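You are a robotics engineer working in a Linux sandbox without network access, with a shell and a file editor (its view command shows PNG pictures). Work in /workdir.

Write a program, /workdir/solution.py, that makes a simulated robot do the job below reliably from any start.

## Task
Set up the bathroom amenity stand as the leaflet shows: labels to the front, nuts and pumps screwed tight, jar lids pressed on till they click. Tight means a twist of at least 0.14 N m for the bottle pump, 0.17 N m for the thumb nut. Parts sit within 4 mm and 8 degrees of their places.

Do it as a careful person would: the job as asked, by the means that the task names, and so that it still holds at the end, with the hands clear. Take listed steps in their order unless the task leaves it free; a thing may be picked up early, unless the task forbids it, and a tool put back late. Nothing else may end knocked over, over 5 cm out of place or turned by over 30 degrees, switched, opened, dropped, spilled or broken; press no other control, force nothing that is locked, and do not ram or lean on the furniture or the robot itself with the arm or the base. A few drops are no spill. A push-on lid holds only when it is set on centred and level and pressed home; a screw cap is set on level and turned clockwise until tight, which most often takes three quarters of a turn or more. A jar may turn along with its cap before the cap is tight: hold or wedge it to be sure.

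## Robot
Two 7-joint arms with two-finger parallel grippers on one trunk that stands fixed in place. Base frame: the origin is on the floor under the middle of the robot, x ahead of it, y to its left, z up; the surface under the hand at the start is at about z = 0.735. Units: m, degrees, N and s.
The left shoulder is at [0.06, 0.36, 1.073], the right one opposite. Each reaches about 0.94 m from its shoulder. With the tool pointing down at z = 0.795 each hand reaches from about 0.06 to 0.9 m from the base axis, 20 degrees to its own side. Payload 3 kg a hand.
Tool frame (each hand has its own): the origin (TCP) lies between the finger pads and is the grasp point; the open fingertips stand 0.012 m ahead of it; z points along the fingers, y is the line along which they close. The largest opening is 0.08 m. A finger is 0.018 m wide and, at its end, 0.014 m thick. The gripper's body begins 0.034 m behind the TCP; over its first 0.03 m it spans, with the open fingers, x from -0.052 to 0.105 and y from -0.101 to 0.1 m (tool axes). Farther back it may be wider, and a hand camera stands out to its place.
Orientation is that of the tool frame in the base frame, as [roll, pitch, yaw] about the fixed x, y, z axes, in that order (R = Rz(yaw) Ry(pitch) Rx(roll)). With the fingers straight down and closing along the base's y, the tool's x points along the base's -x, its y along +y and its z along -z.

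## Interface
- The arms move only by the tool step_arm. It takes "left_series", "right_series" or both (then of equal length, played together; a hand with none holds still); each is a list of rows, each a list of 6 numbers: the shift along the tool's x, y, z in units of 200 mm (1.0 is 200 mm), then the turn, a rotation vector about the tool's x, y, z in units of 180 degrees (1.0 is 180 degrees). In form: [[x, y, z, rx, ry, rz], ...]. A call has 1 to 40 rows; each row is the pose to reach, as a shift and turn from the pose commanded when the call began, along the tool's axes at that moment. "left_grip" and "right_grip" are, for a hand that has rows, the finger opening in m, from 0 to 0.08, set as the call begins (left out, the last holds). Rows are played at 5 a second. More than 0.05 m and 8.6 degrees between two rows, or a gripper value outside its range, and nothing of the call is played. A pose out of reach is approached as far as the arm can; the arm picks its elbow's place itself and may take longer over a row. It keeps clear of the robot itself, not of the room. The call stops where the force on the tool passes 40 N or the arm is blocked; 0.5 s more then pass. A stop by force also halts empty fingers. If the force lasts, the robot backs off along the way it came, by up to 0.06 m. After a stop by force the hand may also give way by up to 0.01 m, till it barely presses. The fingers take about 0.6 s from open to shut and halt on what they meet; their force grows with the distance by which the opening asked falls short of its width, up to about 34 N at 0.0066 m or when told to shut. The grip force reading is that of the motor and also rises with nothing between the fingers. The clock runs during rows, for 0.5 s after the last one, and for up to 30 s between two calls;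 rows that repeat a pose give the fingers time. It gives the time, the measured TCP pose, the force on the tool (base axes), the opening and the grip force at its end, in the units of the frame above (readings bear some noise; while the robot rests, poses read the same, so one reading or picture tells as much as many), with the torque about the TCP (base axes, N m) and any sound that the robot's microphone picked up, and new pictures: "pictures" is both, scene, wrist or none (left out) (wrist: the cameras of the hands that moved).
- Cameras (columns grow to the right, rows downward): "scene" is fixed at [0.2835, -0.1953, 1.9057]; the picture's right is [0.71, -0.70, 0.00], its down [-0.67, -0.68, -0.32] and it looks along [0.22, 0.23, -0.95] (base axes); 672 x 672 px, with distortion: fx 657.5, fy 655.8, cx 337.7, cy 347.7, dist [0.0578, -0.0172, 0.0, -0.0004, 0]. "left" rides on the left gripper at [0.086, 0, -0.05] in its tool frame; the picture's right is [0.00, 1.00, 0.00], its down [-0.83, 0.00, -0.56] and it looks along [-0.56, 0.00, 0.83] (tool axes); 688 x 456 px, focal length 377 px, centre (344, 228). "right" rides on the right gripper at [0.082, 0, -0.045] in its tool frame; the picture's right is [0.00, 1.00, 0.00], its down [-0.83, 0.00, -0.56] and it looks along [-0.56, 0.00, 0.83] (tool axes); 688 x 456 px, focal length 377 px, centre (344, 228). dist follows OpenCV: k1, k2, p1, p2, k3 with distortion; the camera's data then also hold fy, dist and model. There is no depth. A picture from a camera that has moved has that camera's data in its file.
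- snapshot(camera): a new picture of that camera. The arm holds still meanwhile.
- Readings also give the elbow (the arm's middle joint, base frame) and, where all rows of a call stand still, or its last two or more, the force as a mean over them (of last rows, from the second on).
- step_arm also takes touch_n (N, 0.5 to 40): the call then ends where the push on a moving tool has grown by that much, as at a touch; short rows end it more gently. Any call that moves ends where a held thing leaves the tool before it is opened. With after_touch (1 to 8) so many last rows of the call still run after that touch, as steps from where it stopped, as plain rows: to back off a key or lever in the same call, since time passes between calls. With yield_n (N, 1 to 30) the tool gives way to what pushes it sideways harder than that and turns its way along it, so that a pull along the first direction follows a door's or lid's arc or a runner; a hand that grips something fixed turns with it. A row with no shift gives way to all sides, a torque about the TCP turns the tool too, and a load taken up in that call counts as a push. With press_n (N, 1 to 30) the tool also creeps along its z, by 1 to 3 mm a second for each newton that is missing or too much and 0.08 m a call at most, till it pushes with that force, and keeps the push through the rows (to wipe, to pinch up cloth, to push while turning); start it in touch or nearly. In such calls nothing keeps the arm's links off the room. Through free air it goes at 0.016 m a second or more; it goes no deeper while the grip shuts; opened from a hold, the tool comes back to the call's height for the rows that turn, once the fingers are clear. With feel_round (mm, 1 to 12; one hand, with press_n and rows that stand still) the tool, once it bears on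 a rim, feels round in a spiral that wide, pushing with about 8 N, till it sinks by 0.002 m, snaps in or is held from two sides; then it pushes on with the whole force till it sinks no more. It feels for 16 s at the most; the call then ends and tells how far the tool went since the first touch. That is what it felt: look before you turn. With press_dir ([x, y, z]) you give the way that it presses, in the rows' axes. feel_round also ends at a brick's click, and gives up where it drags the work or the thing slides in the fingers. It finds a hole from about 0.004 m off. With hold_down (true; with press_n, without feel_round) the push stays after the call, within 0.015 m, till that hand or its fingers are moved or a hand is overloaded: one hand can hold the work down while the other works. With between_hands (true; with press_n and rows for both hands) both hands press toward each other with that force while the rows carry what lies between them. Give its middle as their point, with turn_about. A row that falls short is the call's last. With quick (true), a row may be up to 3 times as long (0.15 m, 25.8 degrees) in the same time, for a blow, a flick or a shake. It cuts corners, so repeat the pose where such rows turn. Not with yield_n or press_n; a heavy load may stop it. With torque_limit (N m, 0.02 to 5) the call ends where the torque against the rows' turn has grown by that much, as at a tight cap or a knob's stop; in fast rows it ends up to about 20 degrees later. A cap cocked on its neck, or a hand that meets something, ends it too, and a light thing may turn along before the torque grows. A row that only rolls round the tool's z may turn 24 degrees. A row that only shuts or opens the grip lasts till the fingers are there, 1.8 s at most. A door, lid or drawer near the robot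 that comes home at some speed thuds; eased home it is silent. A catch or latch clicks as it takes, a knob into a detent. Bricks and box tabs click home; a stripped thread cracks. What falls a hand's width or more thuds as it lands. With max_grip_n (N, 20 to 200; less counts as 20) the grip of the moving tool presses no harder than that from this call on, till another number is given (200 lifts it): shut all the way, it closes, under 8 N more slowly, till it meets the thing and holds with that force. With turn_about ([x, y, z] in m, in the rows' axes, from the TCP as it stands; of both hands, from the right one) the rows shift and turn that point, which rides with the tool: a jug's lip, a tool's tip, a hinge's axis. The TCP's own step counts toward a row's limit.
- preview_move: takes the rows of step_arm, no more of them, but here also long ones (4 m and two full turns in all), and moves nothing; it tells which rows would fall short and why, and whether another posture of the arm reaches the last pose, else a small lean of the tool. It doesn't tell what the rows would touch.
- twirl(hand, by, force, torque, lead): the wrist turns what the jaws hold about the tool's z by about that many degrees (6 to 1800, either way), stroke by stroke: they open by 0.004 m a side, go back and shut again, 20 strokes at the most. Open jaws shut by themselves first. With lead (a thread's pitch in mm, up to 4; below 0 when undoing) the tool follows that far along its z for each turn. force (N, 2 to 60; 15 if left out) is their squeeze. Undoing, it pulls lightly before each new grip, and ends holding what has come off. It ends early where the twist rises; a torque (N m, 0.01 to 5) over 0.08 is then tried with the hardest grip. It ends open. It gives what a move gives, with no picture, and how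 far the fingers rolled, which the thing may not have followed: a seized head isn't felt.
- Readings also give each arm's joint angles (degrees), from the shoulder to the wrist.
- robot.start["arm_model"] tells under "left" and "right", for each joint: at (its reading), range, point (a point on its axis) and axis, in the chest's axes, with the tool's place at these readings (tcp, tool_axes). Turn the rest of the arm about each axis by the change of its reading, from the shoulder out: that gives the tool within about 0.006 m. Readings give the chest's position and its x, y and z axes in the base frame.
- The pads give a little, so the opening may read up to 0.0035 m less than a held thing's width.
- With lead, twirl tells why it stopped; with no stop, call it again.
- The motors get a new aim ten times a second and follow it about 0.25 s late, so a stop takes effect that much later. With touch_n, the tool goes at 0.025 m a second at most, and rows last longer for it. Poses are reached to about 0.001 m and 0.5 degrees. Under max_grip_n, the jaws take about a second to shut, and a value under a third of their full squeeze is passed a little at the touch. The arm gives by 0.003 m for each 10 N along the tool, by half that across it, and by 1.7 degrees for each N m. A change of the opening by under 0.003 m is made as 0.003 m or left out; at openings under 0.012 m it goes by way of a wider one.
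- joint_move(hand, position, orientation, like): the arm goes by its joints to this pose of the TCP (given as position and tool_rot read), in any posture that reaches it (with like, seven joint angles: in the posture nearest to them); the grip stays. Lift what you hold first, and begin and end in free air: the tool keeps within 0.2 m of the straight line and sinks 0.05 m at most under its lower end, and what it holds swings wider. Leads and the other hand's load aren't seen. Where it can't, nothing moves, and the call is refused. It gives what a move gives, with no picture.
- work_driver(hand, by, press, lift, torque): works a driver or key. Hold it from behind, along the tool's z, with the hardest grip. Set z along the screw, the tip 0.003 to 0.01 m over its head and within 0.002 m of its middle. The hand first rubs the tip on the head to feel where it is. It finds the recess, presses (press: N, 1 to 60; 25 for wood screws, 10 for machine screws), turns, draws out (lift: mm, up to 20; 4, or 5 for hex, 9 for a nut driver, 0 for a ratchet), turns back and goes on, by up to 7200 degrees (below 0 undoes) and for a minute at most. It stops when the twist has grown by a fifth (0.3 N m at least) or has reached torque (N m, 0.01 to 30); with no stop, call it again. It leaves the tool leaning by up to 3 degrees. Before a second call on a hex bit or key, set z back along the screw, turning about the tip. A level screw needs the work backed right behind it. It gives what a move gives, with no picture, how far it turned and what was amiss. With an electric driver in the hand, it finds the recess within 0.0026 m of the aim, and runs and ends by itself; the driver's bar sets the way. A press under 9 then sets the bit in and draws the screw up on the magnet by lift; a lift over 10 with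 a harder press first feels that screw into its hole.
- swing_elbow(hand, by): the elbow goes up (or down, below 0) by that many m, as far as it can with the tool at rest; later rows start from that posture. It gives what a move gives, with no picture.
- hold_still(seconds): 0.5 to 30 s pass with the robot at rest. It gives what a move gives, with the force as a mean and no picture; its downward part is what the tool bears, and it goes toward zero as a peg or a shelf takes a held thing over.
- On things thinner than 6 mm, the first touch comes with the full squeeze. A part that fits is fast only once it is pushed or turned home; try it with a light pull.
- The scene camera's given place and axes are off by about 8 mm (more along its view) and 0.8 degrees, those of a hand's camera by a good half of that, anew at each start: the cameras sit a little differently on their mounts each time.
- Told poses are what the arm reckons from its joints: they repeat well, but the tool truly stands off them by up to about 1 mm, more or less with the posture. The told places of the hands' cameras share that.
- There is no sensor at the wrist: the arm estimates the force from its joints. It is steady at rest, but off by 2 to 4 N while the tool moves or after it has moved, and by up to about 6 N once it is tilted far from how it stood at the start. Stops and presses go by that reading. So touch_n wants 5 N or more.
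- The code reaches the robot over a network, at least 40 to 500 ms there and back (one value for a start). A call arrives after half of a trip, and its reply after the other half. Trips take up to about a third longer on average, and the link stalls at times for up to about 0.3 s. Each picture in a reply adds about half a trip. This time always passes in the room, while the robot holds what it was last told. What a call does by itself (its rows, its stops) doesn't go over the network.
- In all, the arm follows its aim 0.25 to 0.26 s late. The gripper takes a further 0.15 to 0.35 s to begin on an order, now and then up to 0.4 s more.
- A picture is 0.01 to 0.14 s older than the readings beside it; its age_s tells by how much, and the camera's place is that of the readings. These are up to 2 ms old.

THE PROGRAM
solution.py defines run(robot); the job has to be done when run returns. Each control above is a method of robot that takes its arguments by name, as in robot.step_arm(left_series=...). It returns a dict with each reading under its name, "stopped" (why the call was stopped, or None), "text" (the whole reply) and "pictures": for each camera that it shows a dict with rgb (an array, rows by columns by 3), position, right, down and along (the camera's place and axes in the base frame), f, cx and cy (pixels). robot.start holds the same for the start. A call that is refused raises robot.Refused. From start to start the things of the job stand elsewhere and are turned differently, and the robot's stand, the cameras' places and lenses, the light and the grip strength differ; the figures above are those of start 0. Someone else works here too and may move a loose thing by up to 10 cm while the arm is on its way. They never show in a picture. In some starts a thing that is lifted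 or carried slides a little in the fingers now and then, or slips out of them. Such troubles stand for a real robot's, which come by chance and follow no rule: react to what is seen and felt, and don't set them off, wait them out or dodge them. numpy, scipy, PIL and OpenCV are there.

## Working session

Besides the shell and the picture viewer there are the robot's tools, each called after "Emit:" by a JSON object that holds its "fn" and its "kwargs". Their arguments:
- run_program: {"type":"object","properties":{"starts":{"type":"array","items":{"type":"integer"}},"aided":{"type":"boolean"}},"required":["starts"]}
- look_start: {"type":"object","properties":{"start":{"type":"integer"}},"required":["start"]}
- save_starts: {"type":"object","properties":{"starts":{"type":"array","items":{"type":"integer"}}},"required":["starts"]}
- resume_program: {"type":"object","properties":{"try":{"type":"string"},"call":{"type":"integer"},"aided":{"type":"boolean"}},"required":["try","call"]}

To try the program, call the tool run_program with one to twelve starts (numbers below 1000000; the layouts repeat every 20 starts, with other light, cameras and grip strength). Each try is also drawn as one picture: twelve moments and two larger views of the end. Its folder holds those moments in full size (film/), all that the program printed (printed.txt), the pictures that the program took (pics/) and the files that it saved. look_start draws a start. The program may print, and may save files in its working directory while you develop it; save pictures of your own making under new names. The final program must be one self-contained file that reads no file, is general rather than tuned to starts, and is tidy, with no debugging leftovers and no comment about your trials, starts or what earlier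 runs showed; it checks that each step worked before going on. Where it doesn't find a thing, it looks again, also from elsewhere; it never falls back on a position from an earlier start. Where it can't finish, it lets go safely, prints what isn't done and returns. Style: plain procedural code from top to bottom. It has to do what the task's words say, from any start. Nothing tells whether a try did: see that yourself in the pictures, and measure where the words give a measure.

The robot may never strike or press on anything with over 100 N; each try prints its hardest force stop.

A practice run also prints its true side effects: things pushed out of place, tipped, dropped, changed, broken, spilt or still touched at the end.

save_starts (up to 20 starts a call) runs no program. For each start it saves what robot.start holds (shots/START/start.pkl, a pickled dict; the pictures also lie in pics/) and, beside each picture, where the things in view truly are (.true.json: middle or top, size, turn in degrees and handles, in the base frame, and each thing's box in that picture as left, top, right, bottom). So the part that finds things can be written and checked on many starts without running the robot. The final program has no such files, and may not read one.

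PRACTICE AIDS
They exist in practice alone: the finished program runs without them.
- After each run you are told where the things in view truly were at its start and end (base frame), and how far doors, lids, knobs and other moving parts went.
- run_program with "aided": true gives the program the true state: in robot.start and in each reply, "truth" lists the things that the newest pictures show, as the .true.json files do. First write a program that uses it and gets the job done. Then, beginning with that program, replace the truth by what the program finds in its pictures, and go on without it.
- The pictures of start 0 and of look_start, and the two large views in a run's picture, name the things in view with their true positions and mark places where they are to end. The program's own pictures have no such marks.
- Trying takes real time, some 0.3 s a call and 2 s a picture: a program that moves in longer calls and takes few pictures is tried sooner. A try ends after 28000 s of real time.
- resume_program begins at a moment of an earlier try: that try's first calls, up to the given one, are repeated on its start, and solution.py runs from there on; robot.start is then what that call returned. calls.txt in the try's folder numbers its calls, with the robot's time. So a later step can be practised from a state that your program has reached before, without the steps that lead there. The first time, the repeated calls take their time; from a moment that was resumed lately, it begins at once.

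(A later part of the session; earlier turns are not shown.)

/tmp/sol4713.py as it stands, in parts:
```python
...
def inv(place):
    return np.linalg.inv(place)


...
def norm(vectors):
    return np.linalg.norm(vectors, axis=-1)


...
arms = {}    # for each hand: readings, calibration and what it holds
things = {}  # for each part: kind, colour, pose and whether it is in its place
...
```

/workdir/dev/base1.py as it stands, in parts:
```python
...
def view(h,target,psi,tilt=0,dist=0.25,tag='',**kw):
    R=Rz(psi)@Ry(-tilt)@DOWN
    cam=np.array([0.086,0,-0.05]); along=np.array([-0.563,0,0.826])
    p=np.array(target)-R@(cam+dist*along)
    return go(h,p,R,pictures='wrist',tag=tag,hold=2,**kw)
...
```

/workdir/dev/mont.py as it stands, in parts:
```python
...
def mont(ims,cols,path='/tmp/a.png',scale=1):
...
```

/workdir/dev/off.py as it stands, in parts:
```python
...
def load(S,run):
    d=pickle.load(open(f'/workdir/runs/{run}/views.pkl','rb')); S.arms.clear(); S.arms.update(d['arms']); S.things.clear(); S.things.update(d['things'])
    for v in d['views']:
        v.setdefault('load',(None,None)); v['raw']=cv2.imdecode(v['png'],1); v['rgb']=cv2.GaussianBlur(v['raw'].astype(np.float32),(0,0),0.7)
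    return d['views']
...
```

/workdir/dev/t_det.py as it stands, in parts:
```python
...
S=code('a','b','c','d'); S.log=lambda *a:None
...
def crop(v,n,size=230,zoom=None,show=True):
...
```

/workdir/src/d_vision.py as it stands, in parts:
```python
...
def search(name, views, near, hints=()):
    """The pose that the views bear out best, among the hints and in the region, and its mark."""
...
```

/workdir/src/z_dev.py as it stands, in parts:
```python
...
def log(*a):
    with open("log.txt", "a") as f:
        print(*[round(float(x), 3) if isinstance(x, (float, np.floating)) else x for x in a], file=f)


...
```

```bash
cd /workdir; cat dev/t_det.py | head -30; awk '/===== shampoo bottle/{f=1} /===== shower gel bottle/{f=0} f' runs/012_start120/log.txt | grep -v "^  [ce]\|label" | cut -c1-170 | head -40; awk '/===== right thumb/{f=1} /===== shampoo pump/{f=0} f' runs/012_start120/log.txt | grep -v "^  [ce]\|label" | cut -c1-170 | head -26
```

```text
from off import *
import time
S=code('a','b','c','d'); S.log=lambda *a:None
PARTS=[('bottle_o','orange'),('bottle_g','green'),('bottle_p','purple'),('jar_p','pink'),('jar_b','blue'),('soap','yellow'),('sign','teal'),('lid_1','tan'),('lid_2','tan'),('nut_1','brass'),('nut_2','brass'),('pump_1','black'),('pump_2','black'),('pump_3','black'),('bar','white'),('mug_1','white'),('mug_2','white'),('dish','white')]
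def prep(run):
    V=load(S,run)
    for h in S.arms:
        S.arms[h].setdefault('gain',np.ones(3,np.float32))
        if run<'009': S.balance_white(h,[v for v in V[:13] if v['hand']==h])
        elif run<'010':
            W=[v for v in V[1:] if v['hand']==h]; S.arms[h]['stand']=S.pose(*S.arms[h]['stand'][:2,3],735); S.arms[h]['mount']=np.eye(4)
            S.calibrate(h,W[:5]+W[15:],(20,16,12,8,5,3,2,2))
    return V
def draw(v,names=None):
    im=np.clip(v['raw']*1.2,0,255).astype(np.uint8)
    for n,t in S.things.items():
        if t['pose'] is None or (names and n not in names): continue
        P,N,_=S.outline(v,t['kind'],t['pose'],S.screens(v,n))
        for u in S.pixels(v,S.moved(S.inv(S.camera_pose(v))@t['pose'],P)): cv2.circle(im,(int(round(u[0])),int(round(u[1]))),0,(255,0,0),1)
    return im
if __name__=='__main__':
  for s in map(int,sys.argv[1:]):
    V=prep(glob.glob(f'/workdir/runs/00[89]_start{s}')[-1].split('/')[-1]); V=V[:23] if len(V)<30 else V; T=truth(s)
    for n,c in PARTS: S.things[n]=dict(kind=n.split('_')[0],colour=c,pose=None,base=None)
    o=[];t0=time.time()
    for n,c in PARTS:
        k=n.split('_')[0]; H={'bar':[S.pose(155,0,21)],'sign':[S.pose(35,-405,9,90)],'pump':[S.pose(145,y,90) for y in (261,323,385)]}.get(k,[])
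        m,p=S.search(n,V,((-380,-610),(400,600)),H)
        if k=='bottle' and p is not None:
            p,sure=S.face_label(n,p,S.best_views(V,S.middle_of(k,p),n,8)); o+=[] if sure else ['UNSURE']
===== shampoo bottle 229.4
located shampoo bottle 0.904 True 4 [ 176.31  448.1     5.79  -19.77  -10.48 -122.19] views [29, 30, 31, 32]
offset shampoo bottle 365.505 -11.11 124.222
plan shampoo bottle left relay 4.253 grip [  -3.98    6.9    92.76  -49.3   -19.69 -152.94] 39.212 57.212 57.212 to [-280.     19.27    0.     -0.      0.     26.56]
before grasp shampoo bottle 0.795 0.764 [-0.03  0.18 -1.26] [-1.46 -0.61  0.18] view 33
TROUBLE shampoo bottle the fingers didn't find it
located shampoo bottle 1.017 False 5 [157.95 439.43  21.89 -87.57 -55.32 -87.56] views [34, 35, 36, 37, 38]
offset shampoo bottle 351.099 4.994 135.629
plan shampoo bottle left relay 8.551 grip [  21.25    4.65   43.37 -118.78    3.86  -86.01] 60.235 78.235 78.235 to [-235.01   22.86   21.99    3.58  -89.95    3.58]
before grasp shampoo bottle 0.811 1.0 [-0.18  0.04  0.16] [ 0.04 -0.27  0.44] view 39
TROUBLE shampoo bottle the fingers didn't find it
located shampoo bottle 0.938 False 5 [178.12 438.08  21.9  -69.91 -68.88 -69.9 ] views [40, 41, 42, 43, 44]
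stock body lotion pump 0.513 [143.66 261.24  90.    -0.    -0.    -6.46]
offset shampoo bottle 356.841 5.005 120.491
plan shampoo bottle left relay 8.491 grip [ 12.6    3.06  26.7  -20.05 116.61  17.28] 51.725 69.725 69.725 to [-234.87  -21.4    21.99   -0.66  -90.     -0.66]
TROUBLE shampoo bottle no free way for the left hand
located shampoo bottle 0.937 False 5 [178.65 438.12  22.05 -69.43 -69.2  -69.42] views [45, 46, 47, 48, 49]
stock body lotion pump 0.12 [143.65 261.21  90.    -0.    -0.    -3.92]
offset shampoo bottle 357.076 5.146 120.116
plan shampoo bottle left relay 8.512 grip [  16.32    3.07   28.16 -134.4   -19.4   -95.74] 49.372 67.372 67.372 to [-234.86  -60.88   21.99   -0.15  -90.     -0.15]
before grasp shampoo bottle 0.799 1.0 [-0.15 -0.05  0.52] [ 0.39 -0.56  0.14] view 50
TROUBLE shampoo bottle no free way for the left hand
located shampoo bottle 0.887 False 5 [ 131.15  436.73   22.06    6.   -124.45 -124.44] views [52, 53, 54, 55, 56]
located shampoo bottle 0.946 False 5 [ 131.49  437.03   22.02    6.32 -124.29 -124.28] views [57, 58, 59, 60, 61]
offset shampoo bottle 341.178 5.121 175.882
plan shampoo bottle left relay 4.455 grip [  0.39   2.09  35.16 -69.25 -76.8  -90.98] 57.054 75.054 75.054 to [-235.1    23.85   21.99   71.94  -64.97  -64.97]
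before grasp shampoo bottle 0.905 0.859 [-0.2   0.21 -0.38] [ 0.02 -0.31  0.63] view 62
TROUBLE shampoo bottle the fingers didn't find it
located shampoo bottle 0.94 False 5 [118.64 436.45  22.01  11.13 121.82 121.81] views [63, 64, 65, 66, 67]
offset shampoo bottle 337.581 5.114 172.628
plan shampoo bottle left relay 4.136 grip [ -0.09   0.67  21.87 -75.44 -63.88 -77.57] 48.983 66.983 66.983 to [-235.61   11.09   21.99   64.03  -76.9   -76.9 ]
before grasp shampoo bottle 0.845 0.863 [-0.14 -0.07 -0.1 ] [ 0.53 -0.38  0.35] view 68
TROUBLE shampoo bottle the left hand didn't arrive: stopped in row 16 (left hand): the held thing left the tool; the commanded pose is now the measured one
lost shampoo bottle
located shampoo bottle 0.974 True 3 [-232.4   191.56   22.     89.    -15.77  -15.77] views [69, 70, 71]
located shampoo bottle 0.885 True 2 [-232.53  191.51   22.02   89.01  -15.64  -15.64] views [72, 73]
offset shampoo bottle 290.114 5.122 91.715
plan shampoo bottle left final 5.175 grip [  0.     0.    95.   -26.63 -26.63 -87.11] 21.4 39.4 39.4 to [ 45.  107.   16.9   0.    0.    0. ]
before grasp shampoo bottle 0.87 1.0 [-0.02  0.01 -0.06] [-0.18  0.72 -0.04] view 74
in hand shampoo bottle 0.846 0.846 [ 0.31  0.09 -0.26 -0.15  0.29 -0.03] view 75
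===== right thumb nut 1116.2
located right thumb nut 1.062 True 2 [-56.23 345.3    8.99   0.    -0.    35.13] views [107, 108]
offset right thumb nut 430.37 -97.011 0.005
plan right thumb nut left final 0.337 grip [   0.     0.    14.5   -0.    -0.  -120. ] 23 41 41 to [ 45.  -73.  112.4   0.    0.    0. ]
before grasp right thumb nut 0.0 1.0 [-0.  0. -0.] [0. 0. 0.] view 109
TROUBLE right thumb nut it has been moved
located right thumb nut 0.992 True 2 [-55.19 275.49   8.89  -0.    -0.    19.76] views [110, 111]
located right thumb nut 0.988 True 2 [-55.3  274.74   8.81   0.    -0.    20.67] views [112, 113]
offset right thumb nut 361.911 -97.189 0.005
plan right thumb nut left final 0.28 grip [   0.     0.    14.5   -0.    -0.  -120. ] 23 41 41 to [ 45.  -73.  112.4   0.    0.    0. ]
before grasp right thumb nut 0.854 1.0 [0.09 0.01 0.01] [-0.04 -0.29 -0.08] view 114
TROUBLE right thumb nut the left hand didn't arrive: stopped in row 5 (left hand): the held thing left the tool; the commanded pose is now the measured one
lost right thumb nut
located right thumb nut 1.002 True 2 [-49.6  273.68  20.7    0.1   90.23 -12.25] views [115, 116]
offset right thumb nut 359.351 -85.303 90.001
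plan right thumb nut left relay 0.664 grip [ -3.77  -0.51  14.49   6.12 -89.88   6.04] 23.562 41.562 41.562 to [-173.07  -13.18   11.88   47.87   82.69  -58.57]
before grasp right thumb nut 0.923 1.0 [-0.   -0.01  0.11] [ 0.19 -0.52 -0.01] view 117
in hand right thumb nut 0.844 0.844 [ 0.45  0.22 -0.12 -0.04  0.07 -0.  ] view 118
lowered right thumb nut 0.211
located right thumb nut 0.865 True 2 [-172.71  -13.33   11.73   48.05   81.87  -55.43] views [119, 120]
offset right thumb nut 225.741 -94.273 90.0
plan right thumb nut left relay 0.668 grip [ -3.74  -0.35  14.5    4.27 -89.93   4.08] 23.519 41.519 41.519 to [-169.13  -12.63   11.9    71.41   70.4   -77.63]
before grasp right thumb nut 0.801 1.0 [-0.02 -0.01  0.3 ] [-0.17  0.13 -0.05] view 121
in hand right thumb nut 0.792 0.792 [ 0.81  0.09  0.04 -0.    0.03  0.55] view 122
lowered right thumb nut -0.112
located right thumb nut 0.882 True 2 [-169.17  -13.17   11.8    66.83   75.91  -80.4 ] views [123, 124]
```

```bash
cd /workdir; python3 - <<'E'
import re,glob,numpy as np
for f in sorted(glob.glob('runs/01[02]_*/log.txt')):
    L=open(f).read().split('\n'); n=0; out=[]
    for i,l in enumerate(L):
        if l.startswith('plan'): n+=1; name=' '.join(l.split()[1:3])
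        if l.startswith('in hand'):
            c=np.array(re.search(r'\[([^]]*)\]',l).group(1).split(),float)
            if np.linalg.norm(c[:3])>2.2 or np.linalg.norm(c[3:])>3: out.append(f"{name} {l.split('[')[0].split()[-2:]} {c.round(1)}")
        if 'left the tool' in l and l.startswith('  c'):
            prev=[x for x in L[max(0,i-12):i] if x.startswith('  c')]; g=[x for x in prev if 'max_grip' in x]
            t=float(re.search(r' t([0-9.]+)',l).group(1)); 
            if g: out.append(f"OUT {name} dt={t-float(re.search(r' t([0-9.]+)',g[-1]).group(1)):.1f} from {re.search(r'\} (\[[^]]*\])',g[-1]).group(1)} at {re.search(r'(\[[^]]*\])',l).group(1)}")
            else: out.append(f'OUT {name} late')
    print(f[5:17],n,'moves'); [print('    ',o) for o in out]
E
awk '/===== soap [0-9]/{f=1} f' runs/012_start120/log.txt | grep -v "^  [ce]\|label" | cut -c1-170 | head -9;  for s in 104 120; do awk '/===== sign/{f=1} /===== blue jar /{f=0} f' runs/012_start$s/log.txt | grep -v "^  [ce]\|label\|stand seen" | cut -c1-130 | head -14; done
```

```text
010_start100 0 moves
010_start101 0 moves
010_start105 16 moves
     OUT locking bar dt=3.3 from [167.5 -49.2  38. ] at [165.9 -49.5 144.5]
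     OUT left thumb late
     OUT right thumb late
     OUT right thumb dt=3.8 from [ 38.6 -85.5 121.4] at [ 41.  -83.1 161. ]
     OUT right thumb dt=1.5 from [ 40.2 -96.2 120.4] at [ 40.6 -96.2 151.4]
     OUT right thumb dt=8.9 from [ 38.7 -96.5 121.2] at [ 47.3 -73.2 181.3]
010_start111 0 moves
010_start114 10 moves
     OUT left thumb late
     OUT right thumb dt=2.8 from [-55.2 345.1  23.6] at [-56.6 345.7 157.8]
     OUT right thumb late
012_start104 32 moves
     soap left ['0.725', '0.891'] [-1.1 -0.2 -0.8 -2.8  3.7  1.8]
012_start109 7 moves
     shower gel ['0.738', '0.894'] [ 0.8 -0.5 -2.2  0.1 -0.5  0.4]
012_start112 33 moves
     sign right ['0.747', '0.929'] [ 1.9 -0.1  3.5 -0.1 -0.2  0.6]
012_start118 10 moves
012_start120 41 moves
     OUT shampoo bottle dt=11.8 from [123.5 457.3  23.9] at [-256.2   17.4  172. ]
     OUT right thumb dt=3.6 from [-55.6 274.5  23.4] at [-54.5 269.  158. ]
     sign right ['0.649', '0.921'] [ 1.2 -0.1 -6.3 -0.3 -0.7 -0.4]
     sign right ['0.651', '0.911'] [ 1.1 -0.1 -6.9 -0.2 -1.  -0.4]
     sign right ['0.715', '0.912'] [ 4.7 -0.2 -7.7 -0.3 -7.6 -0.4]
     sign right ['0.746', '0.921'] [ 1.4 -0.2 -6.7 -0.  -1.6 -0. ]
     sign right ['0.732', '0.891'] [ 0.2 -0.2 -6.3 -0.2 -3.  -0.4]
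     blue jar's ['0.367', '0.655'] [-0.6 -0.8 -2.  -0.8 -2.4  0. ]
     OUT soap right dt=4.2 from [ -67.5 -453.6   32.8] at [ -61.1 -358.4   96.2]
012_start141 22 moves
     OUT shower gel dt=1.6 from [ 46.5 316.  104.6] at [ 46.7 315.7 134. ]
     right thumb ['0.716', '0.902'] [-2.8 -0.2  0.9  0.2 -1.6  0. ]
     right thumb ['0.715', '0.917'] [ 2.2 -0.2 -1.2 -0.1  3.   0.4]
012_start154 30 moves
     sign right ['0.724', '0.868'] [-0.3 -0.1  6.6  0.1  1.3 -0.2]
     soap right ['0.854', '0.854'] [-2.4 -0.6 -0.1  0.4  0.3 -0.4]
===== soap 2912.4
located soap 1.049 True 2 [ -65.64 -445.62    6.     11.41  -12.73   83.99] views [268, 269]
offset soap 314.096 -13.899 85.715
plan soap right final 2.468 grip [ 0.   0.  27.5  0.   0.   0. ] 56 74 66 to [ -45.  -132.2   27.4    0.     0.     0. ]
before grasp soap 1.0 1.0 [ 0.02  0.03 -0.16] [-0.91 -0.66  0.18] view 270
TROUBLE soap the right hand didn't arrive: stopped in row 6 (right hand): the held thing left the tool; the commanded pose is now the measured one
lost soap
located soap 1.048 True 2 [ -55.94 -383.23   27.27  -55.43   77.07   55.43] views [271, 272]
offset soap 251.264 7.369 109.931
===== sign 1733.9
located sign 1.108 True 2 [  34.83 -405.7     9.07   -0.01    0.     89.95] views [105, 106]
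stock soap 1.058 [ -64.21 -442.78    7.65   11.42   -1.9    20.61]
offset sign 267.713 -7.833 89.954
plan sign right final 0.52 grip [  0.     0.    68.    -4.71  -4.71 -89.91] 4.8 22.8 22.8 to [  45.4 -138.2   16.9    0.     0.   
before grasp sign 0.937 1.0 [-0.1   0.    0.13] [-0.61 -0.14  0.03] view 107
in hand sign 0.936 0.936 [ 0.02  0.33  0.02 -0.83 -0.09  0.23] view 108
lowered sign -0.852
located sign 0.853 True 2 [  44.93 -137.46   21.34    0.02   -0.   -179.21] views [109, 110]
offset sign 0.875 4.443 0.791
plan sign right final 0.5 grip [  0.     0.    68.    -4.71  -4.71 -89.91] 4.8 22.8 22.8 to [  45.4 -138.2   16.9    0.     0.   1
before grasp sign 0.832 0.72 [ 0.03 -0.2  -0.42] [-0.01 -4.65 -0.11] view 111
in hand sign 0.804 0.804 [-0.34  0.78  0.05 -0.22 -0.8   0.21] view 112
lowered sign 16.146
===== sign 2117.8
located sign 1.097 True 2 [  34.41 -404.54    8.84   -0.      0.     90.19] views [176, 177]
offset sign 266.569 -8.056 89.813
plan sign right final 0.0 grip [  0.   0.  68.  -0.  -0. -90.] 4.8 22.8 22.8 to [  45.4 -138.2   16.9    0.     0.   180. ]
before grasp sign 0.978 1.0 [-0.09  0.03 -0.03] [ 0.13 -0.18  0.07] view 178
in hand sign 0.814 0.814 [ 0.02  0.01 -0.1  -0.16  0.   -0.06] view 179
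lowered sign -0.485
located sign 0.965 True 2 [  45.2  -136.66   11.72    0.      0.   -179.89] views [180, 181]
offset sign 1.555 -5.175 0.114
plan sign right final 0.0 grip [  0.   0.  68.  -0.  -0. -90.] 4.8 22.8 22.8 to [  45.4 -138.2   16.9    0.     0.   180. ]
before grasp sign 0.817 0.91 [ 0.01 -0.06 -0.23] [ 0.   -0.89  0.04] view 182
in hand sign 0.649 0.921 [ 1.16 -0.13 -6.32 -0.3  -0.7  -0.42] view 183
in hand sign 0.903 0.903 [ 0.05 -0.05 -0.01 -0.01  0.01  0.11] view 184
lowered sign 13.132
```

```bash
cd /workdir; grep -h -E "^(located|before grasp|in hand) (shampoo|shower gel|body lotion) pump" runs/012_start154/log.txt | cut -c1-130; sed -n 30,60p dev/t_det.py; cat dev/mont.py
```

```text
located shampoo pump 0.859 True 2 [144.38 384.35  89.76   0.     0.     6.85] views [73, 74]
before grasp shampoo pump 0.686 0.781 [-0.04  0.01 -0.13] [-0.11 -0.09 -0.07] view 75
in hand shampoo pump 0.784 0.784 [ 0.17 -0.34  0.01  0.04 -0.67  0.22] view 76
located shampoo pump 0.712 True 2 [  44.7   107.05  114.42    1.6    -0.89 -177.79] views [77, 78]
before grasp shampoo pump 0.784 0.787 [-0.01  0.02 -0.68] [ 0.26 -0.78  0.05] view 79
located shampoo pump 0.708 True 3 [ 44.22 106.97 107.1   -0.    -0.   130.58] views [80, 81, 82]
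located shower gel pump 0.758 True 2 [143.9  322.35  89.77  -0.    -0.    -3.53] views [83, 84]
before grasp shower gel pump 0.851 0.776 [-0.12  0.01 -1.12] [ 0.17  0.04 -0.15] view 85
in hand shower gel pump 0.768 0.768 [ 0.02 -0.45  0.04  0.1  -0.73 -0.01] view 86
located shower gel pump 0.778 True 2 [ 44.09  42.58 114.7   -0.01   0.   175.13] views [87, 88]
before grasp shower gel pump 0.786 0.783 [-0.02  0.04  0.51] [-0.56 -1.04 -0.01] view 89
located shower gel pump 0.653 True 2 [ 43.81  41.99 106.71  -0.    -0.   127.89] views [90, 91]
located body lotion pump 0.779 True 2 [144.06 260.6   89.7   -0.    -0.    -4.9 ] views [92, 93]
before grasp body lotion pump 0.836 0.777 [-0.05  0.05 -0.39] [-0.06 -0.43 -0.07] view 94
in hand body lotion pump 0.729 0.729 [-0.41 -0.38 -0.1   0.13 -0.4  -0.01] view 95
located body lotion pump 0.803 True 2 [ 43.93 -22.92 114.34  -0.01   0.   176.48] views [96, 97]
before grasp body lotion pump 0.745 0.787 [-0.02  0.05 -0.16] [-0.08 -0.35  0.1 ] view 98
located body lotion pump 0.659 True 2 [ 43.19 -23.41 106.82  -0.    -0.    74.06] views [99, 100]
            p,sure=S.face_label(n,p,S.best_views(V,S.middle_of(k,p),n,8)); o+=[] if sure else ['UNSURE']
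        if m>.3: S.things[n]['pose']=p
        k=n.split('_')[0]
        if p is None: o.append(f'{n} NONE'); continue
        ctr=S.moved(p,np.array([[0,0,MID[k]]]))[0]; d,q=min((np.linalg.norm(x[1]-ctr),i) for i,x in enumerate(T) if n.startswith(x[0])); q=T[q]
        tilt=S.angle(p[:3,2],S.UP); dy=(np.degrees(np.arctan2(p[1,0],p[0,0]))-q[2]+180)%360-180
        bad=d>4 or abs(tilt-q[3])>4 or (k=='bottle' and q[3]<30 and abs(dy)>5)
        if bad or m<.75: o.append(f'{n} {m:.2f}'+(f' BAD(d{d:.0f} t{tilt:.0f}/{q[3]} y{dy:.0f} at {ctr.round()})' if bad else ''))
    print(s,round(time.time()-t0),'; '.join(o),flush=True)
def crop(v,n,size=230,zoom=None,show=True):
    t=S.things[n]; loc=S.moved(S.inv(S.camera_pose(v)),S.middle_of(t['kind'],t['pose'])[None])[0]; c=S.pixels(v,loc)
    sc=zoom or size/2/((S.shape_data(t['kind'])['size']+10)*v['focal']/loc[2])
    im=cv2.warpAffine(np.clip(v['raw']*S.arms[v['hand']]['gain']*1.2,0,255).astype(np.uint8),np.array([[-sc,0,size/2+sc*c[0]],[0,-sc,size/2+sc*c[1]]]),(size,size),flags=cv2.INTER_CUBIC)
    P,N,_=S.outline(v,t['kind'],t['pose'],S.screens(v,n))
    if show:
        for u in S.pixels(v,S.moved(S.inv(S.camera_pose(v))@t['pose'],P)): cv2.circle(im,tuple(np.round(size/2-(u-c)*sc).astype(int)),0,(0,255,255),2)
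    cv2.putText(im,'%s %d %.2f %.2f'%(n,v['id'],*S.agreement(n,t['pose'],v)),(2,12),0,.42,(255,0,0),1)
    return im
def set_truth(s):
    cnt={}
    for n,c,y,t in truth(s):
        k=n.split('_')[0]
        if k in('lid','nut','pump','mug'): cnt[k]=cnt.get(k,0)+1; n=f'{k}_{cnt[k]}'
        S.things[n]=dict(kind=k,colour=dict(PARTS)[n],base=None,pose=None if t else S.pose(c[0],c[1],c[2]-MID[k],y))
import cv2,numpy as np
def mont(ims,cols,path='/tmp/a.png',scale=1):
    h=max(i.shape[0] for i in ims); w=max(i.shape[1] for i in ims)
    rows=(len(ims)+cols-1)//cols
    M=np.zeros((rows*h,cols*w,3),np.uint8)
    for k,i in enumerate(ims):
        if i.ndim==2: i=np.dstack([i]*3)
        M[k//cols*h:k//cols*h+i.shape[0],k%cols*w:k%cols*w+i.shape[1]]=i
    if scale!=1: M=cv2.resize(M,None,fx=scale,fy=scale,interpolation=cv2.INTER_AREA if scale<1 else cv2.INTER_CUBIC)
    cv2.imwrite(path,M[...,::-1])
```

```bash
cd /workdir/dev; cat > t_see.py <<'E'
"""t_see.py run name view[:size] ... : crops with the outline believed in the NEXT view's state"""
from t_det import *
def state(V,i):
    v=V[min(i+1,len(V)-1)]; S.things.clear(); S.things.update({n:dict(t) for n,t in v['things'].items()})
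    w=V[i]
    if w['holds']: S.things[w['holds']]['pose']=S.inv(S.arms[w['hand']]['stand'])@w['tool']@S.inv(w['grip'])
if __name__=='__main__':
    ims=[]
    for spec in sys.argv[1:]:
        run,name,ids=spec.split(':'); V=load(S,run)
        for i in map(int,ids.split(',')): state(V,i); ims.append(crop(V[i],name,260))
    mont(ims,4)
E
python3 t_see.py "012_start154:shampoo pump:74,75,76,78" "012_start154:body lotion pump:93,94,95,97"
```

```text
(no output)
```

View /tmp/a.png

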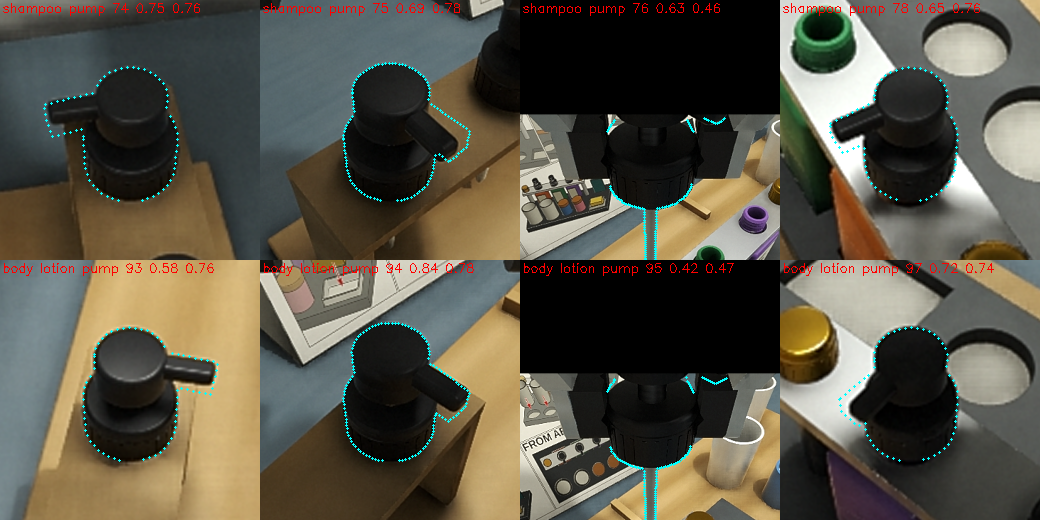

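```bash
cd /workdir/dev; python3 t_see.py "012_start104:sign:109,110" "012_start120:sign:180,181" "012_start112:locking bar:49,50,54,55"
```

```text
(no output)
```

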